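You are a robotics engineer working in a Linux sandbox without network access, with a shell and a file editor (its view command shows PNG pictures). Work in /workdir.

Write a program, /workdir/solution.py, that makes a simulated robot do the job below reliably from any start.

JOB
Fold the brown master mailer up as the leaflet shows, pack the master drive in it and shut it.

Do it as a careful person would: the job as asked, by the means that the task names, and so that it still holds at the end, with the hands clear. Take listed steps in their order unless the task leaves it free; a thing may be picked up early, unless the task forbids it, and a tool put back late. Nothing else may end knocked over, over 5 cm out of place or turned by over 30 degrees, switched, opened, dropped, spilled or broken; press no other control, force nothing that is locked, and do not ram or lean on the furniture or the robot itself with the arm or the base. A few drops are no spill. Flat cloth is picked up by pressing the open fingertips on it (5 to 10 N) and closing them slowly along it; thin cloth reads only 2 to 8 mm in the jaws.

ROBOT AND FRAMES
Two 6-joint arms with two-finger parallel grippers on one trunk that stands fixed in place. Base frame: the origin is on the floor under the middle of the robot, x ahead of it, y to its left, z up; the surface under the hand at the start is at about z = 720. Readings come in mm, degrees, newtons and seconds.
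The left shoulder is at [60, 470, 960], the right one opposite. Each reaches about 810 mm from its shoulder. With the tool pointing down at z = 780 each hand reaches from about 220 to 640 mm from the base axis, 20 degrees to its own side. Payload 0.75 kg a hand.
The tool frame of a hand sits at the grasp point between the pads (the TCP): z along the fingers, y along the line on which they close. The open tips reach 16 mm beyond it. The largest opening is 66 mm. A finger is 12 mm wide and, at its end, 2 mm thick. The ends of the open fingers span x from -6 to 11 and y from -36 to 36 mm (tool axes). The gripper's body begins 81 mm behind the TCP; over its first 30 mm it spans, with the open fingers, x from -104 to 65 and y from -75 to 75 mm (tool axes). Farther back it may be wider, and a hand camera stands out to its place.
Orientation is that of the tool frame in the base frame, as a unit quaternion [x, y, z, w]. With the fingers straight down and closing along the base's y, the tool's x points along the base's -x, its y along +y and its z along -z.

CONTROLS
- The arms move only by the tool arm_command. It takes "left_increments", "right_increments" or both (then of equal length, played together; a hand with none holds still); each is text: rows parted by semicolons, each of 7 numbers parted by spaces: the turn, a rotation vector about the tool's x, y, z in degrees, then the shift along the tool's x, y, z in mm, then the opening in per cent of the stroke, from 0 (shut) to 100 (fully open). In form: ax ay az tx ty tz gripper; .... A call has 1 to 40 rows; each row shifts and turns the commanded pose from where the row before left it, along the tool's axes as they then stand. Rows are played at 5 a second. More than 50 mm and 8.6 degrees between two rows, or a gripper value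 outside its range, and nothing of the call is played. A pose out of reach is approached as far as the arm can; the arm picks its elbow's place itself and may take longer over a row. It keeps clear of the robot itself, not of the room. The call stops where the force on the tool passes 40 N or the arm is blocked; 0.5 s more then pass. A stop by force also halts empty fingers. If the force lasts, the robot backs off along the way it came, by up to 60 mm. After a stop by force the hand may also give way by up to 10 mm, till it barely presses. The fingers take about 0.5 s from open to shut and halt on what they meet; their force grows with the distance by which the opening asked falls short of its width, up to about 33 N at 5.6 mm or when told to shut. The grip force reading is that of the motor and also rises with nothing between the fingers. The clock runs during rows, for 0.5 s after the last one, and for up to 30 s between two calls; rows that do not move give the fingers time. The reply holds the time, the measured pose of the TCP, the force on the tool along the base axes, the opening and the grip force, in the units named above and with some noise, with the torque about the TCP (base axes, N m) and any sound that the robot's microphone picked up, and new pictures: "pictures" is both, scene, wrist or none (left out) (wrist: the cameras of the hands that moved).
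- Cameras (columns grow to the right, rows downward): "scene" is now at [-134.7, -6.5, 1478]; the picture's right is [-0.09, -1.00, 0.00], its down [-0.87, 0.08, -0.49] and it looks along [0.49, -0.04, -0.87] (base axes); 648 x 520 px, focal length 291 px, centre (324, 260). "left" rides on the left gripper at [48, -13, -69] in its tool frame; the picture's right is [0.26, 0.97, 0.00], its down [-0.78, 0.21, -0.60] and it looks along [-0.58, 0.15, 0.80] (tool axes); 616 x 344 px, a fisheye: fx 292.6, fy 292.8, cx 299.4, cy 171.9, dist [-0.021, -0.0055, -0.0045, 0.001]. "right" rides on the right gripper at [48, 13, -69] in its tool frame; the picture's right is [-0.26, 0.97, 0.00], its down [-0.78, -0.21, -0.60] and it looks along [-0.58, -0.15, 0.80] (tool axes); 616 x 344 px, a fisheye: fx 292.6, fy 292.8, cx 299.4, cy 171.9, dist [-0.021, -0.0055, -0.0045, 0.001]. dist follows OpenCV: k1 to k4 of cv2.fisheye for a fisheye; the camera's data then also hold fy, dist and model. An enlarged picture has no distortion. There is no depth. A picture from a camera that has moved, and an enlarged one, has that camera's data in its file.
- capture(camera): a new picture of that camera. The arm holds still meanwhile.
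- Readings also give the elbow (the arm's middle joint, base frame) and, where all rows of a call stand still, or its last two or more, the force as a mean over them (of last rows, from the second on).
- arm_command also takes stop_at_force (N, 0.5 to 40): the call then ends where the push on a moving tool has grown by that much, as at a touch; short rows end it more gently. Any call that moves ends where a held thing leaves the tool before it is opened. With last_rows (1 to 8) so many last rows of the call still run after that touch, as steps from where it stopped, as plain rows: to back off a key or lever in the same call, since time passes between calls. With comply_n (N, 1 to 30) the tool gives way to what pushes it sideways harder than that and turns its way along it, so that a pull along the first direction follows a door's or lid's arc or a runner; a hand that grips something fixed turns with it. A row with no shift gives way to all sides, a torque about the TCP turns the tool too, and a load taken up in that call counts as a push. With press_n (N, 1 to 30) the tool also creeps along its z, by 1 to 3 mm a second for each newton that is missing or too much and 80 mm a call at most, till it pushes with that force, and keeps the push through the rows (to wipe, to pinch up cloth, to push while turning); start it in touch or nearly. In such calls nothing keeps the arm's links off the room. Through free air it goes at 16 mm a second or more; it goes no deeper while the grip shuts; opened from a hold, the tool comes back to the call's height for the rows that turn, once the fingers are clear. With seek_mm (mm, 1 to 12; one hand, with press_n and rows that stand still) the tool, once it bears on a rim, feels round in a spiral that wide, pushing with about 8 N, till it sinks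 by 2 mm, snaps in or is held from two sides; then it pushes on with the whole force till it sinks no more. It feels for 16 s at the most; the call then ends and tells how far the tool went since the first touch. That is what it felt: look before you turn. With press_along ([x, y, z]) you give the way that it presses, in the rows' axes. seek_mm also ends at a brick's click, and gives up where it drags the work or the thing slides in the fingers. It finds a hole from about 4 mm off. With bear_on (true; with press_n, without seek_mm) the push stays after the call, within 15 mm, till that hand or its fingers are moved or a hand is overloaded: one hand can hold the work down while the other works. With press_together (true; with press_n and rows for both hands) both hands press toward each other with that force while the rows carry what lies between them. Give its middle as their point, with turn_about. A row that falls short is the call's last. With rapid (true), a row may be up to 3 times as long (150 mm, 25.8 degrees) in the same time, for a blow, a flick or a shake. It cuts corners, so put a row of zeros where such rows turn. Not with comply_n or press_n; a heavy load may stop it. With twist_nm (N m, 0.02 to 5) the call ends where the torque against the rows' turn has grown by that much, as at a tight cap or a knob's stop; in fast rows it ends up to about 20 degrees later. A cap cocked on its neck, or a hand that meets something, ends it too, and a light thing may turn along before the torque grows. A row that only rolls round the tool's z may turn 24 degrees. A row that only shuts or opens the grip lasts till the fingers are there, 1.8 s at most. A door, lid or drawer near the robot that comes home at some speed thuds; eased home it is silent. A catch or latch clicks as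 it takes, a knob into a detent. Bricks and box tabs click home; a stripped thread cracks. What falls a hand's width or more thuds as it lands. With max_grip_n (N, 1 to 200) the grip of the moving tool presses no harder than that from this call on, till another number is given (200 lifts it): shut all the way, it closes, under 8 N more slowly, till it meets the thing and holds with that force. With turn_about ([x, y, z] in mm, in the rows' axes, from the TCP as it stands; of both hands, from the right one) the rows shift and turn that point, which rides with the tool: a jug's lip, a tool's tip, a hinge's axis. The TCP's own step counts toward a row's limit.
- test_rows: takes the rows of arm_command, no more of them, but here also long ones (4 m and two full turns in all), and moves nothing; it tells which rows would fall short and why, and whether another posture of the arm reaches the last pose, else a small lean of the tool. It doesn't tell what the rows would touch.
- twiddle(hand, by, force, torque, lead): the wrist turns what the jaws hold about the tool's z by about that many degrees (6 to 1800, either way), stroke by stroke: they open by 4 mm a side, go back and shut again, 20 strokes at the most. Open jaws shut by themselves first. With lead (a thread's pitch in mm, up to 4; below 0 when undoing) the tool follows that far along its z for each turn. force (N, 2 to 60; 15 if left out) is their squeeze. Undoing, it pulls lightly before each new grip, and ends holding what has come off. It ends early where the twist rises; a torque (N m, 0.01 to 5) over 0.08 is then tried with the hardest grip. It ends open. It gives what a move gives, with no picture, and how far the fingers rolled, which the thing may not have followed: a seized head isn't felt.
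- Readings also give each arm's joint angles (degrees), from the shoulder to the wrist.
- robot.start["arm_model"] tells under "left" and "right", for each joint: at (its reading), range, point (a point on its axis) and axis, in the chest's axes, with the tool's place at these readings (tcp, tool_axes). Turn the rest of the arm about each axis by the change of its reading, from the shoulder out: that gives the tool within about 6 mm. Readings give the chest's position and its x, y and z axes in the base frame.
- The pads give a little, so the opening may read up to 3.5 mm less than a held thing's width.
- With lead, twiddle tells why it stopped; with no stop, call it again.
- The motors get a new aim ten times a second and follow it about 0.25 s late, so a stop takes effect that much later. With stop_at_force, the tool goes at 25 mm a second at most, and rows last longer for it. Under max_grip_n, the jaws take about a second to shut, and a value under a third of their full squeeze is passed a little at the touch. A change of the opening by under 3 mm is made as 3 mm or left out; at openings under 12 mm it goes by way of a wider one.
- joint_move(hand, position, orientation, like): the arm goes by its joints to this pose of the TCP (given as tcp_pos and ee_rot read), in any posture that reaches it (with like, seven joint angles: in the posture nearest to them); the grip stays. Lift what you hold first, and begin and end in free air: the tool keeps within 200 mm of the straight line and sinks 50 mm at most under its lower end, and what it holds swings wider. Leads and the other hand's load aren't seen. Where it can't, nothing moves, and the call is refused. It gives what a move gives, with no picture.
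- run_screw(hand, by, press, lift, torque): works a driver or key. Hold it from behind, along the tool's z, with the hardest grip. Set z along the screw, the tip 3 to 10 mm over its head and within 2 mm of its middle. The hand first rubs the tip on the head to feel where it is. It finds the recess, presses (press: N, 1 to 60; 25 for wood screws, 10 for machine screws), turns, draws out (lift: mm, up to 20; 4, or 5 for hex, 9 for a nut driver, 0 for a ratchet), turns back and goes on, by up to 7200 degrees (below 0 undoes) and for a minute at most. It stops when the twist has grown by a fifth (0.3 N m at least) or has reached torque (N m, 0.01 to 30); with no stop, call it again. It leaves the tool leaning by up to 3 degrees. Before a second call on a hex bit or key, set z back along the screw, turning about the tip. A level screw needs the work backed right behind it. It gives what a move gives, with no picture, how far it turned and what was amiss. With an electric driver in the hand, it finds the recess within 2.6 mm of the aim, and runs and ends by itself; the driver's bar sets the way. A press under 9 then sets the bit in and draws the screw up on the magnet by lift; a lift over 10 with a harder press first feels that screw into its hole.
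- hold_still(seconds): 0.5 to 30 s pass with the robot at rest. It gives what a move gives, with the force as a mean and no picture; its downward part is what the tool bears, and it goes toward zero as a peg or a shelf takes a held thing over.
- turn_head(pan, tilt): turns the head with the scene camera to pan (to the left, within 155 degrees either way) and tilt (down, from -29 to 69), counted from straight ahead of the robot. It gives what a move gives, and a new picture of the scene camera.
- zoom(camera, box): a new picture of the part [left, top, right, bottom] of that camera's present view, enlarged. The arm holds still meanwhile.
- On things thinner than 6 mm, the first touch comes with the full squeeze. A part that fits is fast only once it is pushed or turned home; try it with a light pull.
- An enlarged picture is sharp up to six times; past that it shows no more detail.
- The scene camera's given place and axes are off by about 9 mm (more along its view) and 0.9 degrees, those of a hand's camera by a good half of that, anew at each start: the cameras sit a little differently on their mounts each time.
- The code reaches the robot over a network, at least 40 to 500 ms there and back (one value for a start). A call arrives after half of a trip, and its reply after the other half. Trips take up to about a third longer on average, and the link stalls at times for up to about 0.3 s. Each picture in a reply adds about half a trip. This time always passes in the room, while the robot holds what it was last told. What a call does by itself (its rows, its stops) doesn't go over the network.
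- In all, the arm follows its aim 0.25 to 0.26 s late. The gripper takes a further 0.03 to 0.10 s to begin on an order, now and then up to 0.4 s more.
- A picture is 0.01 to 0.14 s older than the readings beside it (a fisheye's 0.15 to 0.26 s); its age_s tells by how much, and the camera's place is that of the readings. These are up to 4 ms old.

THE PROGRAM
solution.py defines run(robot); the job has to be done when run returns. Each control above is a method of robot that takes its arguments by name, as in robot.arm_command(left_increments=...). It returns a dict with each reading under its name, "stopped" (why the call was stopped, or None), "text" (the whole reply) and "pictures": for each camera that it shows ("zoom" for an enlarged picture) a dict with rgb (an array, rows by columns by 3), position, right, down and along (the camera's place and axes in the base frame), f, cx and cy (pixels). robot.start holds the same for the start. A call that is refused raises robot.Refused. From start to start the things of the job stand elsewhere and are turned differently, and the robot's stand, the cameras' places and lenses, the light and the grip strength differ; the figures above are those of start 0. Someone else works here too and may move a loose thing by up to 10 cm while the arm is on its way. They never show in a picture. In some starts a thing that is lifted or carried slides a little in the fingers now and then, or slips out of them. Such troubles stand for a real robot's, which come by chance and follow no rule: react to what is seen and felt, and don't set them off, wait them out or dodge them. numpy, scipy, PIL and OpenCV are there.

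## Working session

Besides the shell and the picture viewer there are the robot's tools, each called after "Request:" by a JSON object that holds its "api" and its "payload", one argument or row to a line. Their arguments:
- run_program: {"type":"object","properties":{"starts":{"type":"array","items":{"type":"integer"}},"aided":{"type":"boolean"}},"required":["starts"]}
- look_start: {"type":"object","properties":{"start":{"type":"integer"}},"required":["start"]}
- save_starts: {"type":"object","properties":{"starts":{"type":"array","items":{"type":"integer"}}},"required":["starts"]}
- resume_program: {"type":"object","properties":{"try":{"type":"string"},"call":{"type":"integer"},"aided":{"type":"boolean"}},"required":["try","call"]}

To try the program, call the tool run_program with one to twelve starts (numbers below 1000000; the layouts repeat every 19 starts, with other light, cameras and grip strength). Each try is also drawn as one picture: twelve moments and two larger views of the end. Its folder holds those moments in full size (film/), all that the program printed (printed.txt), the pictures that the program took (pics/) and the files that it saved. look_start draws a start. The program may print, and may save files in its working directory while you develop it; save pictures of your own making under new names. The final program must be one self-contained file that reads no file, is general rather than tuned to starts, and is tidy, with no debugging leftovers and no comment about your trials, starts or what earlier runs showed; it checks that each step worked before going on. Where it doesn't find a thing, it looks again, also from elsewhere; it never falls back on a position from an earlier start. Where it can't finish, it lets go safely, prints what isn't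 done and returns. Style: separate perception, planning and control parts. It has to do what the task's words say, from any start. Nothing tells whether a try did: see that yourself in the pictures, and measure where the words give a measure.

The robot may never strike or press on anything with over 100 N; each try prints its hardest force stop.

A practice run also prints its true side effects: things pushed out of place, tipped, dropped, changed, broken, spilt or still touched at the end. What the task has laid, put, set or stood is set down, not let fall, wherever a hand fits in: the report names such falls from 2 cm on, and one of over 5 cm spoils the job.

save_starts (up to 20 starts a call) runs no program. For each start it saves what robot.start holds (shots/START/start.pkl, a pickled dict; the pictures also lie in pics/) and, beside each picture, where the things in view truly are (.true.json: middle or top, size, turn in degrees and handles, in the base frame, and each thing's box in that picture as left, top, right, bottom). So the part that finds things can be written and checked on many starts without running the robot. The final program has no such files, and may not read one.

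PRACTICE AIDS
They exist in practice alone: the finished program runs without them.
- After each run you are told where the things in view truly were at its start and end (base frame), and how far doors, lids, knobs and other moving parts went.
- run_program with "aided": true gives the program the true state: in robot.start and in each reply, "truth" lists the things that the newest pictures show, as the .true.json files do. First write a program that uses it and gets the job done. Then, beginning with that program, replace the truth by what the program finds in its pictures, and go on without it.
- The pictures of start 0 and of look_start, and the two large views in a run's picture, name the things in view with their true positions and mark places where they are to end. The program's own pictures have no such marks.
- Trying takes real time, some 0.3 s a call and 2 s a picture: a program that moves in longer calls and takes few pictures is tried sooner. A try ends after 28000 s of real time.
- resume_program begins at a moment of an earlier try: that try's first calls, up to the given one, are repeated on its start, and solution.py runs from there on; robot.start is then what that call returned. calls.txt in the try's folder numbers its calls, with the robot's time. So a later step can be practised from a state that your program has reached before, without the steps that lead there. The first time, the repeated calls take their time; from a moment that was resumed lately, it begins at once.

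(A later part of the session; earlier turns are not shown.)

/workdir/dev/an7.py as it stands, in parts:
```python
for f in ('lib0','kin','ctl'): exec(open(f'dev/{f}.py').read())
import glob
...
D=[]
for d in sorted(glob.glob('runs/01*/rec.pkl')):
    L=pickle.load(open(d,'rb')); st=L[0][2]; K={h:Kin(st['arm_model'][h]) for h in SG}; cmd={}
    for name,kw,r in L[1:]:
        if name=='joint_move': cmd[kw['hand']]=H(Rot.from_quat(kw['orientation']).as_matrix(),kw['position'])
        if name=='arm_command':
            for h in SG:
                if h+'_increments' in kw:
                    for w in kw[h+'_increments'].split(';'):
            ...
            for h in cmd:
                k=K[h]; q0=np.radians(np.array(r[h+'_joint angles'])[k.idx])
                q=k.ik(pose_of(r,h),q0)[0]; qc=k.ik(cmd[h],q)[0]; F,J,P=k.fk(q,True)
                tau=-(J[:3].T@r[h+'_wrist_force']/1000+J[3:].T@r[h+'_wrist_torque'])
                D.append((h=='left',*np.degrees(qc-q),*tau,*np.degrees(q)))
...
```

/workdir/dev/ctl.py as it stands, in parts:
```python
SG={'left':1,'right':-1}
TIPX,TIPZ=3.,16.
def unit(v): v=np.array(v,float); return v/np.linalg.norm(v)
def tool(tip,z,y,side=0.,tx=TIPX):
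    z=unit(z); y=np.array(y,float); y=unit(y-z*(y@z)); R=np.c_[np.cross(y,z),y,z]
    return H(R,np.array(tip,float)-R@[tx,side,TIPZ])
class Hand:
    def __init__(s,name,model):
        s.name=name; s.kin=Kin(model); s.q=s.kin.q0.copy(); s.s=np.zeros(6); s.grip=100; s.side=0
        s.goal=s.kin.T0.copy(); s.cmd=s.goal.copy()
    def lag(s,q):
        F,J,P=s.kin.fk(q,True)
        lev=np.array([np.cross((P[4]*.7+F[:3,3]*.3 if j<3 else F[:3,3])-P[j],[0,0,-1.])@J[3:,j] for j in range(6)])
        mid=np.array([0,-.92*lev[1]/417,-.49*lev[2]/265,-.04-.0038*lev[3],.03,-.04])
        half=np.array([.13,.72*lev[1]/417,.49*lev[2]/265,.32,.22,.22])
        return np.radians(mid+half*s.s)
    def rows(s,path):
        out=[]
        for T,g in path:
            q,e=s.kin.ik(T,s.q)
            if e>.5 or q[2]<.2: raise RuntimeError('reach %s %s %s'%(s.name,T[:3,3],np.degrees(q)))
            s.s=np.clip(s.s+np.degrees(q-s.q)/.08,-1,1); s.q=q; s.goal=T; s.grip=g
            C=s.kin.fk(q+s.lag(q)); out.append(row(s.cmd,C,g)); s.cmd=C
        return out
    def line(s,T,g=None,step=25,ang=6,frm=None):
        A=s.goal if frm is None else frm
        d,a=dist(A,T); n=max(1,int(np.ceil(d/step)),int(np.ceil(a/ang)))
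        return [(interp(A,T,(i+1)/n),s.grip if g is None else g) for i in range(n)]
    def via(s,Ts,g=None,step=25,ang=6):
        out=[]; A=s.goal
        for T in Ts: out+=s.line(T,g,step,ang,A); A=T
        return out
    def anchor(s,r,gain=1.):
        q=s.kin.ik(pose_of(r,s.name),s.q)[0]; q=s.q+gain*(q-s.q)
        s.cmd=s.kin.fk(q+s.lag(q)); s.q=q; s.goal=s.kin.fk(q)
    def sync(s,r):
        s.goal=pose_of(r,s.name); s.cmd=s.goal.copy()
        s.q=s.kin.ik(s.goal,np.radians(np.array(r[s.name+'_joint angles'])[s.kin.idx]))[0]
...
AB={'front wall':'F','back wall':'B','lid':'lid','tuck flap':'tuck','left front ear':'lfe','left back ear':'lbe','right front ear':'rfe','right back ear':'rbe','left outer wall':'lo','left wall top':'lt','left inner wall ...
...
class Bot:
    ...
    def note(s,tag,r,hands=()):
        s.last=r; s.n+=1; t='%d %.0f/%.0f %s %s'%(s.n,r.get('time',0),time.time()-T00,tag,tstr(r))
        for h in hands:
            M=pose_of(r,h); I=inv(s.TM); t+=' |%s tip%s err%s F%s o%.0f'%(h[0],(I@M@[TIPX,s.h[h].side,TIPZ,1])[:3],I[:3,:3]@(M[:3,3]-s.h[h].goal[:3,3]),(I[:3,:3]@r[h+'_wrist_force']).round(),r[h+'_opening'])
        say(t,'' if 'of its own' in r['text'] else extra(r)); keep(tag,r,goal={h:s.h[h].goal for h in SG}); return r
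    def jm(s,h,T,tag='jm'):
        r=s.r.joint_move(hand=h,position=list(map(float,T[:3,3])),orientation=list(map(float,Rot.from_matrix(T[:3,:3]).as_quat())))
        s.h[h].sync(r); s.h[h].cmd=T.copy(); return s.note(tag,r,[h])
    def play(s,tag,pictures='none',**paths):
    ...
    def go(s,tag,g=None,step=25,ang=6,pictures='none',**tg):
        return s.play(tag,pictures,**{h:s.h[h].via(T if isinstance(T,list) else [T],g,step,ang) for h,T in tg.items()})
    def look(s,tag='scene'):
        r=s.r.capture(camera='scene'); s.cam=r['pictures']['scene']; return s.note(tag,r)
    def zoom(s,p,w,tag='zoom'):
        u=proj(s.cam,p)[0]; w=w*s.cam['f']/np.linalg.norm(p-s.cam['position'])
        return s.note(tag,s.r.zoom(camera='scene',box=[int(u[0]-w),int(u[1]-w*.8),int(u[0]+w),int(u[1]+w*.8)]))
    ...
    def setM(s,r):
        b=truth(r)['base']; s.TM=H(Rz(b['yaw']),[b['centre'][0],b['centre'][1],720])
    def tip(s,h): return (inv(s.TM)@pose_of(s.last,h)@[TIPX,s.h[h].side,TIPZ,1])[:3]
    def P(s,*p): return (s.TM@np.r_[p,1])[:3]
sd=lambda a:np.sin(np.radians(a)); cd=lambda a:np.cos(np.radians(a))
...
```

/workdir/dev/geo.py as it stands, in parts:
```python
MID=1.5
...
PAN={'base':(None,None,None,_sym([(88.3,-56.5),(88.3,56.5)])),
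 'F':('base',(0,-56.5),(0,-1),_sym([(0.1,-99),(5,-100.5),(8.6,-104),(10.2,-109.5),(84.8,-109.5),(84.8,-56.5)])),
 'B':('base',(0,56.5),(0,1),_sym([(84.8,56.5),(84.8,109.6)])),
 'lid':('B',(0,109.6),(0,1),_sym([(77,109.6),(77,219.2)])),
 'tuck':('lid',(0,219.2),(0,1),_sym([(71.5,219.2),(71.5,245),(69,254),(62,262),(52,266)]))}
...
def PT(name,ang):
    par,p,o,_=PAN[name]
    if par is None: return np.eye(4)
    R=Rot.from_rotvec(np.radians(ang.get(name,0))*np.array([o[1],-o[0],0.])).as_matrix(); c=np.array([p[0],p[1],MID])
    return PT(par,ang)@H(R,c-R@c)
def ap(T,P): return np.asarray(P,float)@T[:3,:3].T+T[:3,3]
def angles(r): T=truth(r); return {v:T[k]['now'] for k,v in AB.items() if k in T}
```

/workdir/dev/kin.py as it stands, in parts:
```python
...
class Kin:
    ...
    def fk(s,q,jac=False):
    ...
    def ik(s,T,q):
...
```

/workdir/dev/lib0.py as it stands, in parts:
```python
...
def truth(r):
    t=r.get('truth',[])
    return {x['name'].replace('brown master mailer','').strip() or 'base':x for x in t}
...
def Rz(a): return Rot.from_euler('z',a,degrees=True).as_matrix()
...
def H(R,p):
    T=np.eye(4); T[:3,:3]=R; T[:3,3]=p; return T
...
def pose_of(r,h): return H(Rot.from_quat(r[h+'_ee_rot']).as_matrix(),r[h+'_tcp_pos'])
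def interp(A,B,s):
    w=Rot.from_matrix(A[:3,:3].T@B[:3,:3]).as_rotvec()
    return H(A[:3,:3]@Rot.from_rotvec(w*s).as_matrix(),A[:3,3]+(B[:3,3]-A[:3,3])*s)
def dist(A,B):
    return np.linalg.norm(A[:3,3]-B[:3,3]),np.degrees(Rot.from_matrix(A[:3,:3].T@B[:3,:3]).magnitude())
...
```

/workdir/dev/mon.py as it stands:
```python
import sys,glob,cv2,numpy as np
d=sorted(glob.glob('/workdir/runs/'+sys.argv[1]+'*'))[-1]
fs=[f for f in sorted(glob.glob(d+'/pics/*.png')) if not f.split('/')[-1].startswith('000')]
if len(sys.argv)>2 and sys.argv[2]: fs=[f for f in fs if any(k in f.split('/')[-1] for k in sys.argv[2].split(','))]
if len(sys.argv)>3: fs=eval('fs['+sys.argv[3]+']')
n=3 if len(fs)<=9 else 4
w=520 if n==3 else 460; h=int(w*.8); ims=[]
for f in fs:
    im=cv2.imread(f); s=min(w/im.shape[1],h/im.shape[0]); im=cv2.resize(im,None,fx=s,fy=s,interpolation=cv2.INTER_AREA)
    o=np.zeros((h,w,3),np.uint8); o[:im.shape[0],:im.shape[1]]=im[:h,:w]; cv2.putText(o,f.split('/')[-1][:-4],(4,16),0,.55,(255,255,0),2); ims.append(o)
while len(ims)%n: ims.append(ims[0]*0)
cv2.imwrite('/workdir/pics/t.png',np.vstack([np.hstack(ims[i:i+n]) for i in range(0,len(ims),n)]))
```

Request:
{"api": "run_program", "payload": {
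  "starts": [14]
}}

```text
start 14: the program ran to its end; ended at 47 s after 23 calls; force stops 2, the hardest at 41 N; side effects: none; picture: runs/016_start14/film.png
truly, at the start (base frame, mm): brown master mailer middle [320.0, -19.0, 721.0], turned -83.0 degrees; master drive middle [306.0, -287.0, 730.0], turned -85.0 degrees; brown master mailer inside top [324.0, -19.0, 723.0], turned -83.0 degrees; brown master mailer right inner wall middle [340.0, -192.0, 721.0], turned to 0.0 degrees (shut 90.0, open 0.0); brown master mailer right wall top middle [337.0, -163.0, 721.0], turned to 0.0 degrees (shut 90.0, open 0.0); brown master mailer right outer wall middle [333.0, -133.0, 721.0], turned to -0.0 degrees (shut 90.0, open 0.0); brown master mailer right front ear middle [252.0, -137.0, 721.0], turned to -0.0 degrees (shut 90.0, open 0.0); microphone grille middle [270.0, -445.0, 753.0], turned -90.0 degrees; brown master mailer left outer wall middle [307.0, 95.0, 721.0], turned to -0.0 degrees (shut 90.0, open 0.0); brown master mailer right back ear middle [414.0, -118.0, 721.0], turned to 0.0 degrees (shut 90.0, open 0.0); brown master mailer left front ear middle [226.0, 80.0, 721.0], turned to -0.0 degrees (shut 90.0, open 0.0); brown master mailer front wall middle [238.0, -29.0, 721.0], turned to 0.0 degrees (shut 90.0, open 0.0); microphone sleeve middle [450.0, -445.0, 768.0], turned -90.0 degrees; brown master mailer left wall top middle [303.0, 125.0, 721.0], turned to 0.0 degrees (shut 90.0, open 0.0); microphone capsule middle [360.0, -445.0, 745.0], turned -90.0 degrees; brown master mailer left inner wall middle [300.0, 154.0, 721.0], turned to 0.0 degrees (shut 90.0, open 0.0)
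truly, at the end (base frame, mm): brown master mailer middle [320.0, -19.0, 721.0], turned -83.0 degrees; master drive middle [306.0, -287.0, 730.0], turned -85.0 degrees; brown master mailer inside top [324.0, -19.0, 723.0], turned -83.0 degrees; brown master mailer left inner wall middle [300.0, 154.0, 721.0], turned to 0.0 degrees (shut 90.0, open 0.0); brown master mailer left wall top middle [303.0, 125.0, 721.0], turned to 0.0 degrees (shut 90.0, open 0.0); brown master mailer left back ear middle [388.0, 99.0, 721.0], turned to 0.0 degrees (shut 90.0, open 0.0); brown master mailer left outer wall middle [307.0, 95.0, 721.0], turned to -0.0 degrees (shut 90.0, open 0.0); brown master mailer left lid wing middle [473.0, 96.0, 721.0], turned to 0.0 degrees (shut 90.0, open 0.0); brown master mailer left front ear middle [226.0, 80.0, 721.0], turned to -0.0 degrees (shut 90.0, open 0.0); brown master mailer back wall middle [403.0, -9.0, 721.0], turned to -0.0 degrees (shut 90.0, open 0.0); brown master mailer right inner wall middle [340.0, -192.0, 721.0], turned to 0.0 degrees (shut 90.0, open 0.0); brown master mailer right wall top middle [337.0, -163.0, 721.0], turned to 0.0 degrees (shut 90.0, open 0.0); brown master mailer lid middle [483.0, 0.0, 721.0], turned to -0.0 degrees (shut 90.0, open 0.0); brown master mailer right outer wall middle [333.0, -133.0, 721.0], turned to -0.0 degrees (shut 90.0, open 0.0); brown master mailer front wall middle [238.0, -29.0, 721.0], turned to 0.0 degrees (shut 90.0, open 0.0); brown master mailer right front ear middle [252.0, -137.0, 721.0], turned to -0.0 degrees (shut 90.0, open 0.0)
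truly, parts that move: brown master mailer right inner wall turns from 90 (shut) to 0 (open) degrees: 0 at the start, 0 to 0 on the way, 0 at the end; brown master mailer right wall top turns from 90 (shut) to 0 (open) degrees: 0 at the start, 0 to 0 on the way, 0 at the end; brown master mailer right outer wall turns from 90 (shut) to 0 (open) degrees: -0 at the start, -0 to -0 on the way, -0 at the end; brown master mailer right front ear turns from 90 (shut) to 0 (open) degrees: -0 at the start, -0 to -0 on the way, -0 at the end; brown master mailer left outer wall turns from 90 (shut) to 0 (open) degrees: -0 at the start, -0 to -0 on the way, -0 at the end; brown master mailer right back ear turns from 90 (shut) to 0 (open) degrees: 0 at the start, 0 to 0 on the way, 0 at the end; brown master mailer left front ear turns from 90 (shut) to 0 (open) degrees: -0 at the start, -0 to -0 on the way, -0 at the end; brown master mailer front wall turns from 90 (shut) to 0 (open) degrees: 0 at the start, 0 to 0 on the way, 0 at the end
```

```bash
cd /workdir && cat > dev/an8.py <<'E'
for f in ('lib0','kin','ctl'): exec(open(f'dev/{f}.py').read())
import glob,sys
np.set_printoptions(precision=2)
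L=pickle.load(open(glob.glob('runs/'+sys.argv[1]+'*/rec.pkl')[0],'rb')); st=L[0][2]; h='left'; k=Kin(st['arm_model'][h]); O=open(glob.glob('runs/'+sys.argv[1]+'*/out.txt')[0]).read().split('\n')
for (name,kw,r),o in zip(L[1:],O):
    if name=='joint_move': cmd=H(Rot.from_quat(kw['orientation']).as_matrix(),kw['position']); continue
    for w in kw[h+'_increments'].split(';'):
        w=np.array(w.split(),float); cmd=cmd@H(Rot.from_rotvec(np.radians(w[:3])).as_matrix(),w[3:6])
    q0=np.radians(np.array(r[h+'_joint angles'])[k.idx])
    q=k.ik(pose_of(r,h),q0)[0]; qc=k.ik(cmd,q)[0]; F,J,P=k.fk(q,True)
    tau=-(J[:3].T@r[h+'_wrist_force']/1000+J[3:].T@r[h+'_wrist_torque'])
    print(o.split(' ',2)[2].split('|')[0].replace(' ','').ljust(14),o.split('tip')[1].split(']')[0][1:].replace('  ',' '),'F',np.round(r[h+'_wrist_force']).astype(int),'lag',np.degrees(qc-q)[:5],'tau',tau[:5].round(1))
E
python3 dev/an8.py 016
```

```text
hover          448.9 251.3 731.3 F [0 1 1] lag [ 0.04 -0.17 -0.49  0.21 -0.1 ] tau [ 0.4  0.2 -0.1  0.1 -0.1]
(0,0,4)        450.4 250.9 724.  F [-2  1  1] lag [ 0.04 -0.21 -0.73  0.37 -0.21] tau [-0.2 -0.2 -0.9  0.1 -0.5]
(0,0,0)        450.4 250.9 719.2 F [-2  1  2] lag [ 0.04 -0.33 -0.71  0.29 -0.13] tau [-0.1  0.1 -0.7  0.2 -0.5]
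(0,0,-4)       450.9 250.9 718.3 F [-10   6  13] lag [ 0.11  0.07 -0.68  0.42 -0.51] tau [ 0.   3.1 -2.2  0.3 -2. ]
(0,0,-8)       451.1 250.9 718.1 F [-15  10  23] lag [ 0.18  0.6  -0.75  0.56 -0.95] tau [ 0.7  6.1 -2.6  0.4 -3. ]
(0,0,-12)      451.2 250.9 718.  F [-18  12  30] lag [ 0.27  1.13 -0.77  0.8  -1.51] tau [ 0.8  8.1 -3.   0.4 -3.8]
(0,0,-8)       450.9 250.9 718.3 F [-2  1  7] lag [ 0.14 -0.86 -0.15  0.23 -0.67] tau [ 0.   2.2  0.1 -0.2 -0.7]
(0,0,-4)       450.8 250.8 718.4 F [ 3 -2  0] lag [ 0.05 -1.38  0.04 -0.01 -0.07] tau [-0.   0.5  1.2 -0.2  0.4]
(0,0,0)        450.4 251.5 718.4 F [ 2  0 -3] lag [ 0.01 -1.87  0.04 -0.    0.38] tau [ 0.6 -0.7  0.5  0.   0.6]
(0,0,4)        449.6 251.6 722.9 F [ 3 -1 -3] lag [-0.01 -1.71 -0.18 -0.04  0.43] tau [ 0.2 -0.5  0.7 -0.1  0.6]
(0,0,0)        448.2 250.6 719.  F [-2  2  2] lag [ 0.01 -0.28 -0.59  0.04 -0.35] tau [ 0.2  0.3 -0.6  0.1 -0.4]
(0,0,-6)       450.6 250.2 718.4 F [-11   5  14] lag [ 0.15  0.19 -0.35  0.64 -1.38] tau [-0.3  3.7 -2.   0.1 -2.2]
(0,0,-11)      450.9 250.1 718.2 F [-16  10  30] lag [ 0.27  0.93 -0.67  0.37 -1.6 ] tau [ 0.1  8.7 -2.   0.2 -3.7]
(4,0,-11)      452.5 248. 720.2 F [0 0 0] lag [-0.1   1.19 -0.65  0.19 -1.77] tau [-0.1  0.  -0.  -0.  -0.1]
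up             452.6 251. 804.5 F [ 2  0 -2] lag [ 0.46 -0.28 -0.25 -0.33 -1.95] tau [ 0.4 -0.4  0.5 -0.   0.5]
hover          330.7 250. 730.7 F [-2  0  2] lag [-0.11 -0.42 -0.06  0.63 -0.12] tau [-0.2  0.2 -0.5  0.1 -0.3]
(0,0,4)        330.4 250. 722.5 F [-1  0  1] lag [-0.07 -0.51 -0.08  0.41 -0.22] tau [-0.3  0.1 -0.4  0.1 -0.3]
(0,0,0)        331.2 250.3 721.9 F [-6  6 16] lag [ 0.14  0.09 -0.18  0.93 -0.47] tau [ 0.3  3.1 -1.9  0.6 -1.4]
(0,0,-4)       331.2 250.5 721.7 F [-10   9  26] lag [ 0.42  0.7  -0.49  1.14 -0.92] tau [ 0.4  5.4 -2.6  0.7 -2.5]
(0,0,-8)       331.1 250.1 722.  F [-1  3  7] lag [ 0.65  1.35 -0.89  1.09 -1.45] tau [ 0.6  1.7 -0.   0.  -0.5]
up             332.4 249.7 802.1 F [ 2 -1 -2] lag [ 1.26  0.55 -0.49  0.28 -1.65] tau [ 0.1 -0.2  0.6 -0.2  0.3]
```

```bash
cd /workdir && python3 - <<'E'
s=open('dev/ctl.py').read()
s=s.replace("""        for T,g in path:
            q,e""","""        for T,g,F in path:
            q,e""")
s=s.replace("C=s.kin.fk(q+s.lag(q)); out","s.F=F; C=s.kin.fk(q+s.lag(q)+s.load(q,F)); out")
s=s.replace("    def rows(s,path):","""    def load(s,q,F):
        T,J,_=s.kin.fk(q,True); r=T[:3,:3]@[TIPX,s.side,TIPZ]
        return (J[:3].T@F+J[3:].T@np.cross(r,F))/1000/KJ
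    def rows(s,path):""")
s=s.replace("s.grip=100; s.side=0","s.grip=100; s.side=0; s.F=np.zeros(3)")
a=s.index("    def line(s,T"); b=s.index("    def anchor")
s=s[:a]+'''    def via(s,Ts,g=None,step=25,ang=6):
        out=[]; A=s.goal; F0=s.F
        for T in Ts:
            T,F=T if isinstance(T,tuple) else (T,np.zeros(3))
            d,a=dist(A,T); n=max(1,int(np.ceil(d/step)),int(np.ceil(a/ang)),int(np.ceil(np.linalg.norm(F-F0)/3)))
            out+=[(interp(A,T,x),s.grip if g is None else g,F0+(F-F0)*x) for x in np.arange(1,n+1)/n]; A=T; F0=F
        return out
'''+s[b:]
s=s.replace("s.goal=pose_of(r,s.name); s.cmd","s.F=np.zeros(3); s.goal=pose_of(r,s.name); s.cmd")
s=s.replace("TIPX,TIPZ=3.,16.","TIPX,TIPZ=3.,16.\nKJ=np.array([80,265,227,60,100,30.])")
s=s.replace("""b=truth(r)['base']; s.TM=H(Rz(b['yaw']),[b['centre'][0],b['centre'][1],720])""","""s.TM=true_pose(r)""")
s=s.replace("    def P(s,*p)","    def V(s,*p): return s.TM[:3,:3]@np.array(p,float)\n    def P(s,*p)")
open('dev/ctl.py','w').write(s)
open('dev/geo.py','a').write('''
def true_pose(r):
    T=truth(r); A=angles(r); b=T['base']; P=[(0,0)]; Q=[b['centre'][:2]]
    piv={'F':(0,-56.5),'B':(0,56.5),'lid':(0,109.6),'tuck':(0,219.2)}
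    for s,k in ((1,'r'),(-1,'l')): piv.update({k+'o':(88.3*s,0),k+'t':(141.2*s,0),k+'i':(148.1*s,0),k+'be':(84.8*s,83.5),k+'fe':(84.8*s,-83.5)})
    for k,v in AB.items():
        if k in T and v in piv:
            par=PAN[v][0]; ok=True
            while par!='base': ok&=par in A; par=PAN[par][0]
            if ok: P.append(ap(PT(PAN[v][0],A),[*piv[v],MID])[:2]); Q.append(T[k]['pivot'][:2])
    P=np.array(P,float);Q=np.array(Q,float); p=P-P.mean(0); q=Q-Q.mean(0); y=np.radians(b['yaw'])
    yaw=np.degrees(np.arctan2((p[:,0]*q[:,1]-p[:,1]*q[:,0]).sum()+3e3*np.sin(y),(p*q).sum()+3e3*np.cos(y)))
    R=Rz(yaw); return H(R,[*(Q.mean(0)-R[:2,:2]@P.mean(0)),720])
''')
E
cat > dev/e11.py <<'E'
def main(robot):
    B=Bot(robot); B.setM(robot.start); B.cam=robot.start['pictures']['scene']
    M=lambda T:B.TM@T
    hold=lambda u,v,z,th=42:M(tool([u,v,z],[-sd(th),0,-cd(th)],[0,-1,0]))
    V=176
    sc=lambda u,z,th=20:M(tool([u,V,z],[sd(th),0,-cd(th)],[-1,0,0],side=B.L.side))
    B.L.side=34; B.L.grip=100
    B.jm('right',hold(40,172,130,30)); B.jm('left',sc(-127,90,20))
    B.go('hover',right=hold(40,172,20,30),g=0)
    B.go('press',right=[hold(40,172,3,30),(hold(40,172,3,30),B.V(0,0,-16))],step=6)
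    B.look(); B.setM(B.last)
    B.go('hover',left=sc(-124,15))
    B.go('touch',left=[sc(-124,0),(sc(-124,-1),B.V(0,0,-6))],step=5); z0=B.tip('left')[2]
    B.go('slide',left=[(sc(-119.5,z0),B.V(2,0,-4)),(sc(-119,z0),B.V(8,0,-3))],step=3)
    for a in (2,5,10,20,30,45):
        B.go('arc',left=(sc(-77-42*cd(a),z0+43*sd(a)),B.V(8*cd(a),0,1-8*sd(a))*min(1,(55-a)/40)),step=3)
    if angles(B.last)['lw']<5: return
    B.go('off',left=[sc(-128,34),sc(-135,12,50)],step=10)
    B.go('hover',right=[hold(40,172,25,30),hold(62,-18,20)])
    B.go('press',right=[hold(62,-18,4),(hold(62,-18,4),B.V(0,0,-14))],step=6)
    B.look(); B.setM(B.last)
    B.go('under',left=[sc(-130,3,55),sc(-100,3,55)],step=8)
    B.zoom(B.P(-100,V,20),120)
    G=tool([-90,V,MID],[1,0,0],[0,0,-1])
    def wing(b,l,w): return M(PT('lw',dict(B=b,lid=l,lw=w))@G)
    A=B.L.goal; W=wing(2,4,36); B.L.side=0; Z=np.zeros(3)
    B.play('pinch',left=[(interp(A,W,s),100*(1-s),Z) for s in np.linspace(.125,1,8)]+[(W,0,Z)]*3)
    B.zoom(B.P(-100,V,20),120)
    for st in ((15,0,30),(40,0,10),(70,-10,0),(100,-30,0),(130,-50,0),(155,-70,0),(168,-82,0)):
        r=B.go('fold %s'%(st,),left=wing(*st),step=10,ang=5)
        if r['stopped']: break
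    B.zoom(B.P(0,0,60),180)
    B.note('still',robot.hold_still(seconds=5))
    for st in ((130,-62,0),(95,-40,0)):
        r=B.go('back %s'%(st,),left=wing(*st),step=10,ang=5)
    B.go('open',left=B.L.goal,g=100)
    B.go('out',left=B.L.goal@H(np.eye(3),[0,0,-60]))
    B.zoom(B.P(0,50,60),180)
E
cat dev/lib0.py dev/kin.py dev/ctl.py dev/geo.py dev/e11.py > solution.py
```

```text
(no output)
```

Request:
{"api": "run_program", "payload": {
  "starts": [14],
  "aided": true
}}

```text
start 14: the program ran to its end; ended at 24 s after 14 calls; force stops 0; side effects: master box lid is still touched; picture: runs/017_start14/film.png
truly, at the start (base frame, mm): brown master mailer middle [320.0, -19.0, 721.0], turned -83.0 degrees; master drive middle [306.0, -287.0, 730.0], turned -85.0 degrees; brown master mailer inside top [324.0, -19.0, 723.0], turned -83.0 degrees; brown master mailer right inner wall middle [340.0, -192.0, 721.0], turned to 0.0 degrees (shut 90.0, open 0.0); brown master mailer right wall top middle [337.0, -163.0, 721.0], turned to 0.0 degrees (shut 90.0, open 0.0); brown master mailer right outer wall middle [333.0, -133.0, 721.0], turned to -0.0 degrees (shut 90.0, open 0.0); brown master mailer right front ear middle [252.0, -137.0, 721.0], turned to -0.0 degrees (shut 90.0, open 0.0); microphone grille middle [270.0, -445.0, 753.0], turned -90.0 degrees; brown master mailer left outer wall middle [307.0, 95.0, 721.0], turned to -0.0 degrees (shut 90.0, open 0.0); brown master mailer right back ear middle [414.0, -118.0, 721.0], turned to 0.0 degrees (shut 90.0, open 0.0); brown master mailer left front ear middle [226.0, 80.0, 721.0], turned to -0.0 degrees (shut 90.0, open 0.0); brown master mailer front wall middle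 [238.0, -29.0, 721.0], turned to 0.0 degrees (shut 90.0, open 0.0); microphone sleeve middle [450.0, -445.0, 768.0], turned -90.0 degrees; brown master mailer left wall top middle [303.0, 125.0, 721.0], turned to 0.0 degrees (shut 90.0, open 0.0); microphone capsule middle [360.0, -445.0, 745.0], turned -90.0 degrees; brown master mailer left inner wall middle [300.0, 154.0, 721.0], turned to 0.0 degrees (shut 90.0, open 0.0)
truly, at the end (base frame, mm): brown master mailer middle [322.0, -18.0, 722.0], turned -84.0 degrees; master drive middle [306.0, -287.0, 730.0], turned -85.0 degrees; brown master mailer inside top [326.0, -17.0, 723.0], turned -84.0 degrees; brown master mailer lid middle [485.0, 0.0, 721.0], turned to 0.0 degrees (shut 90.0, open 0.0); brown master mailer right lid wing middle [497.0, -95.0, 722.0], turned to 0.2 degrees (shut 90.0, open 0.0); brown master mailer left lid wing middle [476.0, 96.0, 721.0], turned to 0.0 degrees (shut 90.0, open 0.0); brown master mailer tuck flap middle [562.0, 9.0, 721.0], turned to 0.2 degrees (shut 90.0, open 0.0); brown master mailer back wall middle [404.0, -9.0, 721.0], turned to -0.0 degrees (shut 90.0, open 0.0); brown master mailer right back ear middle [415.0, -118.0, 722.0], turned to 0.1 degrees (shut 90.0, open 0.0); brown master mailer left back ear middle [391.0, 100.0, 722.0], turned to 0.0 degrees (shut 90.0, open 0.0); brown master mailer right outer wall middle [334.0, -132.0, 722.0], turned to 0.0 degrees (shut 90.0, open 0.0); brown master mailer left outer wall middle [309.0, 97.0, 722.0], turned to -0.0 degrees (shut 90.0, open 0.0); brown master mailer left wall top middle [306.0, 126.0, 722.0], turned to -0.0 degrees (shut 90.0, open 0.0); brown master mailer right wall top middle [338.0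, -162.0, 722.0], turned to -0.0 degrees (shut 90.0, open 0.0); brown master mailer left inner wall middle [303.0, 155.0, 722.0], turned to -0.0 degrees (shut 90.0, open 0.0); brown master mailer right inner wall middle [341.0, -191.0, 722.0], turned to -0.0 degrees (shut 90.0, open 0.0)
truly, parts that move: brown master mailer right inner wall turns from 90 (shut) to 0 (open) degrees: 0 at the start, 0 to 0 on the way, -0 at the end; brown master mailer right wall top turns from 90 (shut) to 0 (open) degrees: 0 at the start, 0 to 0 on the way, -0 at the end; brown master mailer right outer wall turns from 90 (shut) to 0 (open) degrees: -0 at the start, -0 to -0 on the way, 0 at the end; brown master mailer right front ear turns from 90 (shut) to 0 (open) degrees: -0 at the start, -0 to -0 on the way, -0 at the end; brown master mailer left outer wall turns from 90 (shut) to 0 (open) degrees: -0 at the start, -0 to -0 on the way, -0 at the end; brown master mailer right back ear turns from 90 (shut) to 0 (open) degrees: 0 at the start, 0 to 0.1 on the way, 0.1 at the end; brown master mailer left front ear turns from 90 (shut) to 0 (open) degrees: -0 at the start, -0 to -0 on the way, -0 at the end; brown master mailer front wall turns from 90 (shut) to 0 (open) degrees: 0 at the start, 0 to 0 on the way, 0 at the end
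```

```bash
cd /workdir && cut -c1-220 runs/017*/out.txt | tail -n +3; python3 dev/mon.py 017 zoom 2>/dev/null
```

```text
3 6/8 hover [320, -19, 721] y-83 t0 |r tip[ 38.2 172.8  20.2] err[-1.7  0.8  0.1] F[ 2. -3.  2.] o0 
4 9/14 press [321, -18, 722] y-83 t0 |r tip[ 37.5 174.3   5.5] err[-2.4  2.2  2.4] F[-1.  2. 22.] o0 
5 0/15 scene [321, -18, 722] y-83 t0 
6 11/19 hover [321, -18, 722] y-83 t0 |l tip[-123.8  177.4   12.6] err[ 0.2  1.4 -2.4] F[-3. -2.  1.] o66 
7 13/23 touch [321, -18, 722] y-83 t0 |l tip[-123.5  177.1   -1.6] err[ 0.5  1.3 -0.6] F[-5. -4. 12.] o66 
8 15/27 slide [321, -18, 722] y-83 t0 |l tip[-121.7  177.5   -1.6] err[-2.5  1.8 -0.2] F[-14.  -6.   7.] o66 
9 16/31 arc [321, -18, 722] y-83 t0 |l tip[-121.5  177.9   -1.5] err[-2.3  2.  -1.6] F[-7.  2. -4.] o66 
10 18/33 arc [322, -18, 722] y-84 t0 lw=5.2 |l tip[-120.6  179.3    2.2] err[-1.7  3.2 -0. ] F[-7.  3. -3.] o66 
11 19/36 arc [322, -18, 722] y-84 t0 lw=8.0 |l tip[-120.2  179.4    4.4] err[-1.8  3.3 -1.5] F[-8.  1. -2.] o66 
12 20/40 arc [322, -18, 722] y-84 t0 lw=13 |l tip[-119.6  179.3    8.2] err[-3.1  3.2 -5. ] F[-6.  1. -3.] o66 
13 22/44 arc [322, -18, 722] y-84 t0 |l tip[-102.1  166.1   19.7] err[ 11.  -10.5   0.1] F[ 1.  1. -2.] o66 
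14 24/49 arc [322, -18, 722] y-84 t0 |l tip[-101.3  172.3   29. ] err[ 5.3 -4.   0.2] F[ 0.  0. -2.] o66 
```

```bash
cd /workdir && python3 - <<'E'
s=open('dev/e11.py').read()
s=s.replace("""    for a in (2,5,10,20,30,45):
        B.go('arc',left=(sc(-77-42*cd(a),z0+43*sd(a)),B.V(8*cd(a),0,1-8*sd(a))*min(1,(55-a)/40)),step=3)
""","""    for a in (2,10,18,25,32,40):
        B.go('arc',left=(sc(-77-42*cd(a),z0+43*sd(a)),B.V(14*cd(a)**2,0,0)),step=3)
""").replace("B.V(0,0,-16)","B.V(0,0,-19)")
open('dev/e11.py','w').write(s)
E
cat dev/lib0.py dev/kin.py dev/ctl.py dev/geo.py dev/e11.py > solution.py
```

```text
(no output)
```

Request:
{"api": "run_program", "payload": {
  "starts": [14],
  "aided": true
}}

```text
start 14: the program ran to its end; ended at 65 s after 36 calls; force stops 0; side effects: master box is still touched; picture: runs/018_start14/film.png
truly, at the start (base frame, mm): brown master mailer middle [320.0, -19.0, 721.0], turned -83.0 degrees; master drive middle [306.0, -287.0, 730.0], turned -85.0 degrees; brown master mailer inside top [324.0, -19.0, 723.0], turned -83.0 degrees; brown master mailer right inner wall middle [340.0, -192.0, 721.0], turned to 0.0 degrees (shut 90.0, open 0.0); brown master mailer right wall top middle [337.0, -163.0, 721.0], turned to 0.0 degrees (shut 90.0, open 0.0); brown master mailer right outer wall middle [333.0, -133.0, 721.0], turned to -0.0 degrees (shut 90.0, open 0.0); brown master mailer right front ear middle [252.0, -137.0, 721.0], turned to -0.0 degrees (shut 90.0, open 0.0); microphone grille middle [270.0, -445.0, 753.0], turned -90.0 degrees; brown master mailer left outer wall middle [307.0, 95.0, 721.0], turned to -0.0 degrees (shut 90.0, open 0.0); brown master mailer right back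 ear middle [414.0, -118.0, 721.0], turned to 0.0 degrees (shut 90.0, open 0.0); brown master mailer left front ear middle [226.0, 80.0, 721.0], turned to -0.0 degrees (shut 90.0, open 0.0); brown master mailer front wall middle [238.0, -29.0, 721.0], turned to 0.0 degrees (shut 90.0, open 0.0); microphone sleeve middle [450.0, -445.0, 768.0], turned -90.0 degrees; brown master mailer left wall top middle [303.0, 125.0, 721.0], turned to 0.0 degrees (shut 90.0, open 0.0); microphone capsule middle [360.0, -445.0, 745.0], turned -90.0 degrees; brown master mailer left inner wall middle [300.0, 154.0, 721.0], turned to 0.0 degrees (shut 90.0, open 0.0)
truly, at the end (base frame, mm): brown master mailer middle [311.0, -21.0, 721.0], turned -79.0 degrees; master drive middle [306.0, -287.0, 730.0], turned -85.0 degrees; brown master mailer inside top [315.0, -20.0, 723.0], turned -79.0 degrees; brown master mailer right outer wall middle [332.0, -134.0, 722.0], turned to 0.2 degrees (shut 90.0, open 0.0); brown master mailer left lid wing middle [414.0, 96.0, 801.0], turned to 12.5 degrees (shut 90.0, open 0.0); brown master mailer right wall top middle [338.0, -163.0, 722.0], turned to -0.0 degrees (shut 90.0, open 0.0); brown master mailer right front ear middle [251.0, -144.0, 722.0], turned to 0.1 degrees (shut 90.0, open 0.0); brown master mailer front wall middle [229.0, -36.0, 722.0], turned to 0.1 degrees (shut 90.0, open 0.0); brown master mailer right back ear middle [407.0, -114.0, 735.0], turned to 0.1 degrees (shut 90.0, open 0.0); brown master mailer back wall middle [388.0, -6.0, 736.0], turned to 32.1 degrees (shut 90.0, open 0.0); brown master mailer right inner wall middle [343.0, -192.0, 722.0], turned to -0.0 degrees (shut 90.0, open 0.0); brown master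 mailer left back ear middle [367.0, 101.0, 735.0], turned to 0.0 degrees (shut 90.0, open 0.0); brown master mailer right lid wing middle [454.0, -92.0, 799.0], turned to 0.3 degrees (shut 90.0, open 0.0); brown master mailer lid middle [435.0, 2.0, 798.0], turned to 30.2 degrees (shut 90.0, open 0.0); brown master mailer left inner wall middle [278.0, 150.0, 722.0], turned to -0.0 degrees (shut 90.0, open 0.0); brown master mailer left wall top middle [284.0, 121.0, 722.0], turned to -0.0 degrees (shut 90.0, open 0.0)
truly, parts that move: brown master mailer right inner wall turns from 90 (shut) to 0 (open) degrees: 0 at the start, 0 to 0 on the way, -0 at the end; brown master mailer right wall top turns from 90 (shut) to 0 (open) degrees: 0 at the start, 0 to 0 on the way, -0 at the end; brown master mailer right outer wall turns from 90 (shut) to 0 (open) degrees: -0 at the start, -0 to 0.2 on the way, 0.2 at the end; brown master mailer right front ear turns from 90 (shut) to 0 (open) degrees: -0 at the start, -0 to 0.1 on the way, 0.1 at the end; brown master mailer left outer wall turns from 90 (shut) to 0 (open) degrees: -0 at the start, -0 to 0.1 on the way, 0.1 at the end; brown master mailer right back ear turns from 90 (shut) to 0 (open) degrees: 0 at the start, 0 to 0.1 on the way, 0.1 at the end; brown master mailer left front ear turns from 90 (shut) to 0 (open) degrees: -0 at the start, -0 to -0 on the way, -0 at the end; brown master mailer front wall turns from 90 (shut) to 0 (open) degrees: 0 at the start, 0 to 0.1 on the way, 0.1 at the end
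```

```bash
cd /workdir && cut -c1-220 runs/018*/out.txt | tail -n +4; python3 dev/mon.py 018 zoom 2>/dev/null
```

```text
4 9/18 press [321, -19, 722] y-83 t0 |r tip[ 37.3 174.3   5.7] err[-2.6  2.1  2.6] F[ 1. -1. 24.] o0 
5 0/20 scene [321, -19, 722] y-83 t0 
6 11/24 hover [321, -19, 722] y-83 t0 |l tip[-123.3  176.6   13. ] err[ 0.6  0.6 -2. ] F[-2. -2.  1.] o66 
7 13/28 touch [321, -19, 722] y-83 t0 |l tip[-122.   178.8   -1.6] err[ 1.8  2.8 -0.4] F[-3. -1. 10.] o66 
8 15/34 slide [321, -19, 722] y-83 t0 |l tip[-121.5  178.9   -1.5] err[-2.4  2.8  0. ] F[-11.  -4.   7.] o66 
9 17/39 arc [321, -19, 722] y-83 t0 lw=0.7 |l tip[-121.1  179.1   -1.2] err[-2.1  3.1 -1.2] F[-10.   2.  -3.] o66 
10 18/42 arc [322, -20, 722] y-83 t0 lw=12 |l tip[-118.8  180.4    7.2] err[-0.6  4.3  1.4] F[-11.   1.  -2.] o66 
11 19/45 arc [322, -20, 722] y-83 t0 lw=23 |l tip[-116.3  180.7   15.3] err[0.4 4.7 3.8] F[-13.  -1.   0.] o66 
12 21/47 arc [322, -20, 722] y-83 t0 lw=38 |l tip[-110.5  180.8   24.9] err[4.  4.5 8.8] F[-10.  -0.   3.] o66 
13 22/50 arc [322, -20, 722] y-83 t0 lw=50 |l tip[-104.6  180.8   31.4] err[ 7.3  4.  11. ] F[-4.  4.  0.] o66 
14 23/52 arc [322, -20, 722] y-83 t0 lw=22 |l tip[-84.  160.9  38.4] err[ 24.5 -16.4  13.1] F[-1. -0. -1.] o66 
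15 26/56 off [322, -20, 722] y-83 t0 lw=22 |l tip[-136.6  175.1   12.3] err[-1.4 -0.8  0.3] F[0. 1. 1.] o66 
16 30/64 hover [317, -24, 722] y-84 t0 lw=22 |r tip[ 62.4 -16.2  17.9] err[ 0.3  1.8 -2.1] F[-2.  2. -3.] o0 
17 32/70 press [318, -22, 721] y-84 t0 lw=22 |r tip[ 60.8 -15.4   5.2] err[-1.1  2.6  1.1] F[ 3. -2. 19.] o0 
18 0/73 scene [318, -22, 721] y-84 t0 lw=22 
19 35/78 under [318, -22, 721] y-84 t0 lw=22 |l tip[-101.4  177.     2.7] err[-1.3  1.1 -0.3] F[-2. -3.  2.] o66 
20 0/80 zoom [318, -22, 721] y-84 t0 lw=22 
21 39/91 pinch [317, -22, 721] y-84 t0 B=2.4 lid=1.3 lw=36 |l tip[-88.4 175.2  18.6] err[-0.8  0.4  0.7] F[2. 3. 0.] o2 
22 0/93 zoom [317, -22, 721] y-84 t0 B=2.4 lid=1.3 lw=36 
23 41/97 fold (15, 0, 30) [316, -21, 721] y-83 t0 B=9.1 lid=2.7 lw=31 |l tip[-89.9 170.   35. ] err[-1.6 -0.3 -3.6] F[ 2.  4. -5.] o2 
24 43/106 fold (40, 0, 10) [317, -21, 721] y-83 t0 B=27 lid=11 lw=13 |l tip[-91.6 148.   76.7] err[-1.7  1.3 -3.2] F[0. 1. 0.] o2 
25 45/112 fold (70, -10, 0) [316, -21, 721] y-83 t0 B=48 lid=10 lw=4.0 |l tip[-93.8 116.5 107.4] err[-3.8  8.2 -1.4] F[ 2.  4. -5.] o2 
26 47/118 fold (100, -30, 0) [315, -21, 721] y-82 t0 B=64 lid=7.2 lw=3.9 |l tip[-95.7  86.9 123.3] err[-5.8 16.2  6.9] F[2. 6. 0.] o2 
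27 48/124 fold (130, -50, 0) [315, -21, 721] y-82 t0 B=72 lid=10.0 lw=5.3 |l tip[-95.3  62.9 130.6] err[-5.4 27.8 22.2] F[ 1.  7. 18.] o2 
28 50/129 fold (155, -70, 0) [315, -21, 721] y-82 t0 B=46 lid=61 lw=6.9 |l tip[-95.1  50.9 114. ] err[-5.2 35.1 22.9] F[ 3. 11. 13.] o6 
29 51/136 fold (168, -82, 0) [309, -20, 721] y-78 t0 B=17 lid=94 lw=3.1 |l tip[-101.3   47.8   90. ] err[-11.3  36.9  10.7] F[-4.  9.  8.] o7 
30 0/139 zoom [308, -20, 721] y-78 t0 B=16 lid=95 lw=3.1 
31 58/158 still [308, -20, 721] y-78 t0 B=15 lid=96 lw=2.7 
32 60/166 back (130, -62, 0) [308, -20, 721] y-77 t0 B=31 lid=54 lw=1.6 |l tip[-105.4   74.9  105.7] err[-15.4  26.2   2. ] F[-8.  4.  1.] o5 
33 62/172 back (95, -40, 0) [310, -21, 722] y-79 t0 B=47 lid=11 lw=2.3 |l tip[-103.   105.   105.1] err[-13.   14.2  -3.4] F[-7.  1.  1.] o2 
34 63/177 open [311, -21, 721] y-79 t0 B=32 lid=30 lw=12 |l tip[-91.3  88.6 105.6] err[-1.2 -1.3 -3. ] F[-1. -2.  1.] o66 
35 65/182 out [311, -21, 721] y-79 t0 B=32 lid=30 lw=12 |l tip[-149.8   90.5  107. ] err[ 0.2  0.5 -1.7] F[ 1.  1. -3.] o66 
36 0/184 zoom [311, -21, 721] y-79 t0 B=32 lid=30 lw=12 
```

```bash
cd /workdir && python3 - <<'E'
s=open('dev/e11.py').read()
s=s[:s.index("    for st in ((15,0,30)")]+'''    for st in ((15,0,30),(40,0,10)):
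        r=B.go('fold %s'%(st,),left=wing(*st),step=10,ang=5)
    for st,f in (((50,0,-10),2),((55,0,-25),2),((55,0,0),2),((60,-15,0),6),((70,-30,0),8),((80,-45,0),9),((100,-55,0),9),((130,-70,0),9)):
        r=B.go('fold %s'%(st,),left=(wing(*st),B.V(0,-f*sd(st[0]),f*cd(st[0]))),step=10,ang=5)
        if r['stopped']: break
    B.zoom(B.P(0,50,60),180)
    B.go('relax',left=wing(60,-20,0),step=10)
    B.go('open',left=B.L.goal,g=100)
    B.go('out',left=B.L.goal@H(np.eye(3),[0,0,-60]))
    B.zoom(B.P(0,50,60),180)
RESUME=('018',24)
'''
open('dev/e13.py','w').write(s)
E
cat dev/lib0.py dev/kin.py dev/ctl.py dev/geo.py dev/e13.py > solution.py
```

```text
(no output)
```

Request:
{"api": "resume_program", "payload": {
  "try": "018_start14",
  "call": 24,
  "aided": true
}}

```text
start 14: the program ran to its end; ended at 63 s after 13 calls; force stops 0; side effects: master box is still touched; picture: runs/019_start14/film.png
truly, at the start (base frame, mm): brown master mailer middle [320.0, -19.0, 721.0], turned -83.0 degrees; master drive middle [306.0, -287.0, 730.0], turned -85.0 degrees; brown master mailer inside top [324.0, -19.0, 723.0], turned -83.0 degrees; brown master mailer right inner wall middle [340.0, -192.0, 721.0], turned to 0.0 degrees (shut 90.0, open 0.0); brown master mailer right wall top middle [337.0, -163.0, 721.0], turned to 0.0 degrees (shut 90.0, open 0.0); brown master mailer right outer wall middle [333.0, -133.0, 721.0], turned to -0.0 degrees (shut 90.0, open 0.0); brown master mailer right front ear middle [252.0, -137.0, 721.0], turned to -0.0 degrees (shut 90.0, open 0.0); microphone grille middle [270.0, -445.0, 753.0], turned -90.0 degrees; brown master mailer left outer wall middle [307.0, 95.0, 721.0], turned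 to -0.0 degrees (shut 90.0, open 0.0); brown master mailer right back ear middle [414.0, -118.0, 721.0], turned to 0.0 degrees (shut 90.0, open 0.0); brown master mailer left front ear middle [226.0, 80.0, 721.0], turned to -0.0 degrees (shut 90.0, open 0.0); brown master mailer front wall middle [238.0, -29.0, 721.0], turned to 0.0 degrees (shut 90.0, open 0.0); microphone sleeve middle [450.0, -445.0, 768.0], turned -90.0 degrees; brown master mailer left wall top middle [303.0, 125.0, 721.0], turned to 0.0 degrees (shut 90.0, open 0.0); microphone capsule middle [360.0, -445.0, 745.0], turned -90.0 degrees; brown master mailer left inner wall middle [300.0, 154.0, 721.0], turned to 0.0 degrees (shut 90.0, open 0.0)
truly, at the end (base frame, mm): brown master mailer middle [315.0, -21.0, 721.0], turned -82.0 degrees; master drive middle [306.0, -287.0, 730.0], turned -85.0 degrees; brown master mailer inside top [319.0, -21.0, 723.0], turned -82.0 degrees; brown master mailer right outer wall middle [330.0, -135.0, 722.0], turned to 0.1 degrees (shut 90.0, open 0.0); brown master mailer left lid wing middle [453.0, 94.0, 773.0], turned to 2.5 degrees (shut 90.0, open 0.0); brown master mailer right wall top middle [334.0, -165.0, 722.0], turned to -0.0 degrees (shut 90.0, open 0.0); brown master mailer right front ear middle [248.0, -141.0, 722.0], turned to 0.1 degrees (shut 90.0, open 0.0); brown master mailer front wall middle [233.0, -33.0, 722.0], turned to 0.1 degrees (shut 90.0, open 0.0); brown master mailer right back ear middle [408.0, -119.0, 733.0], turned to 0.1 degrees (shut 90.0, open 0.0); brown master mailer back wall middle [394.0, -11.0, 734.0], turned to 27.4 degrees (shut 90.0, open 0.0); brown master mailer right inner wall middle [338.0, -194.0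, 722.0], turned to -0.0 degrees (shut 90.0, open 0.0); brown master mailer left back ear middle [378.0, 98.0, 733.0], turned to 0.0 degrees (shut 90.0, open 0.0); brown master mailer right lid wing middle [479.0, -96.0, 772.0], turned to 0.3 degrees (shut 90.0, open 0.0); brown master mailer lid middle [466.0, -1.0, 771.0], turned to 0.2 degrees (shut 90.0, open 0.0); brown master mailer left inner wall middle [291.0, 151.0, 722.0], turned to -0.0 degrees (shut 90.0, open 0.0); brown master mailer left wall top middle [295.0, 122.0, 722.0], turned to -0.0 degrees (shut 90.0, open 0.0)
truly, parts that move: brown master mailer right inner wall turns from 90 (shut) to 0 (open) degrees: 0 at the start, 0 to 0 on the way, -0 at the end; brown master mailer right wall top turns from 90 (shut) to 0 (open) degrees: 0 at the start, 0 to 0 on the way, -0 at the end; brown master mailer right outer wall turns from 90 (shut) to 0 (open) degrees: -0 at the start, -0 to 0.1 on the way, 0.1 at the end; brown master mailer right front ear turns from 90 (shut) to 0 (open) degrees: -0 at the start, -0 to 0.1 on the way, 0.1 at the end; brown master mailer left outer wall turns from 90 (shut) to 0 (open) degrees: -0 at the start, -0 to 0.1 on the way, 0.1 at the end; brown master mailer right back ear turns from 90 (shut) to 0 (open) degrees: 0 at the start, 0 to 0.1 on the way, 0.1 at the end; brown master mailer left front ear turns from 90 (shut) to 0 (open) degrees: -0 at the start, -0 to -0 on the way, -0 at the end; brown master mailer front wall turns from 90 (shut) to 0 (open) degrees: 0 at the start, 0 to 0.1 on the way, 0.1 at the end
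```

```bash
cd /workdir && cut -c1-220 runs/019*/out.txt | tail -n +24; python3 dev/mon.py 019 zoom 2>/dev/null
```

```text
24 43/97 fold (40, 0, 10) [317, -21, 721] y-83 t0 B=27 lid=11 lw=13 |l tip[-91.6 148.   76.7] err[-1.7  1.3 -3.2] F[0. 1. 0.] o2 
25 45/103 fold (50, 0, -10) [317, -21, 721] y-84 t0 B=38 lid=11 lw=-6.5 |l tip[-93.5 138.   89.2] err[-3.7  2.8 -2.3] F[-3. -1.  2.] o2 
26 47/109 fold (55, 0, -25) [318, -22, 721] y-84 t0 B=45 lid=8.9 lw=-21 |l tip[-92.9 133.7  94.4] err[-4.3  3.9 -1.7] F[-3. -3.  1.] o2 
27 49/116 fold (55, 0, 0) [318, -22, 721] y-84 t0 B=44 lid=8.7 lw=2.8 |l tip[-91.5 128.2 100.5] err[-1.6  3.1  1.1] F[ 1.  4. -4.] o2 
28 50/120 fold (60, -15, 0) [318, -22, 721] y-84 t0 B=45 lid=2.1 lw=3.2 |l tip[-91.6 133.5  96.3] err[-1.6  3.3  1.9] F[-4.  2.  2.] o2 
29 51/122 fold (70, -30, 0) [317, -21, 721] y-83 t0 B=49 lid=-4.0 lw=2.8 |l tip[-93.7 131.3  96.8] err[-3.7  5.5  2.7] F[-3.  9. -3.] o2 
30 53/125 fold (80, -45, 0) [315, -21, 721] y-83 t0 B=50 lid=-6.7 lw=2.4 |l tip[-95.8 129.   96.1] err[-5.9  8.5  4.2] F[-4.  8.  1.] o3 
31 54/130 fold (100, -55, 0) [312, -20, 721] y-81 t0 B=56 lid=-6.6 lw=2.4 |l tip[-101.   111.9  105.3] err[-11.1  16.9   4.5] F[-4. 11.  2.] o2 
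32 56/136 fold (130, -70, 0) [310, -20, 721] y-79 t0 B=60 lid=3.2 lw=2.0 |l tip[-103.    89.9  117.5] err[-13.1  33.1  17.3] F[-4. 15. 15.] o2 
33 0/139 zoom [310, -20, 721] y-79 t0 B=60 lid=3.2 lw=2.0 
34 59/146 relax [315, -21, 721] y-82 t0 B=40 lw=2.3 |l tip[-96.4 137.5  84.5] err[-6.4  3.3 -5.4] F[-5. -1.  0.] o2 
35 60/151 open [315, -21, 721] y-82 t0 B=27 lw=2.4 |l tip[-91.7 134.9  85.9] err[-1.7  0.9 -4.1] F[-1. -2.  2.] o66 
36 62/154 out [315, -21, 721] y-82 t0 B=27 lw=2.5 |l tip[-150.5  133.9   88.6] err[-0.5 -0.1 -1.5] F[ 1.  2. -3.] o66 
37 0/155 zoom [315, -21, 721] y-82 t0 B=27 lw=2.5 
```

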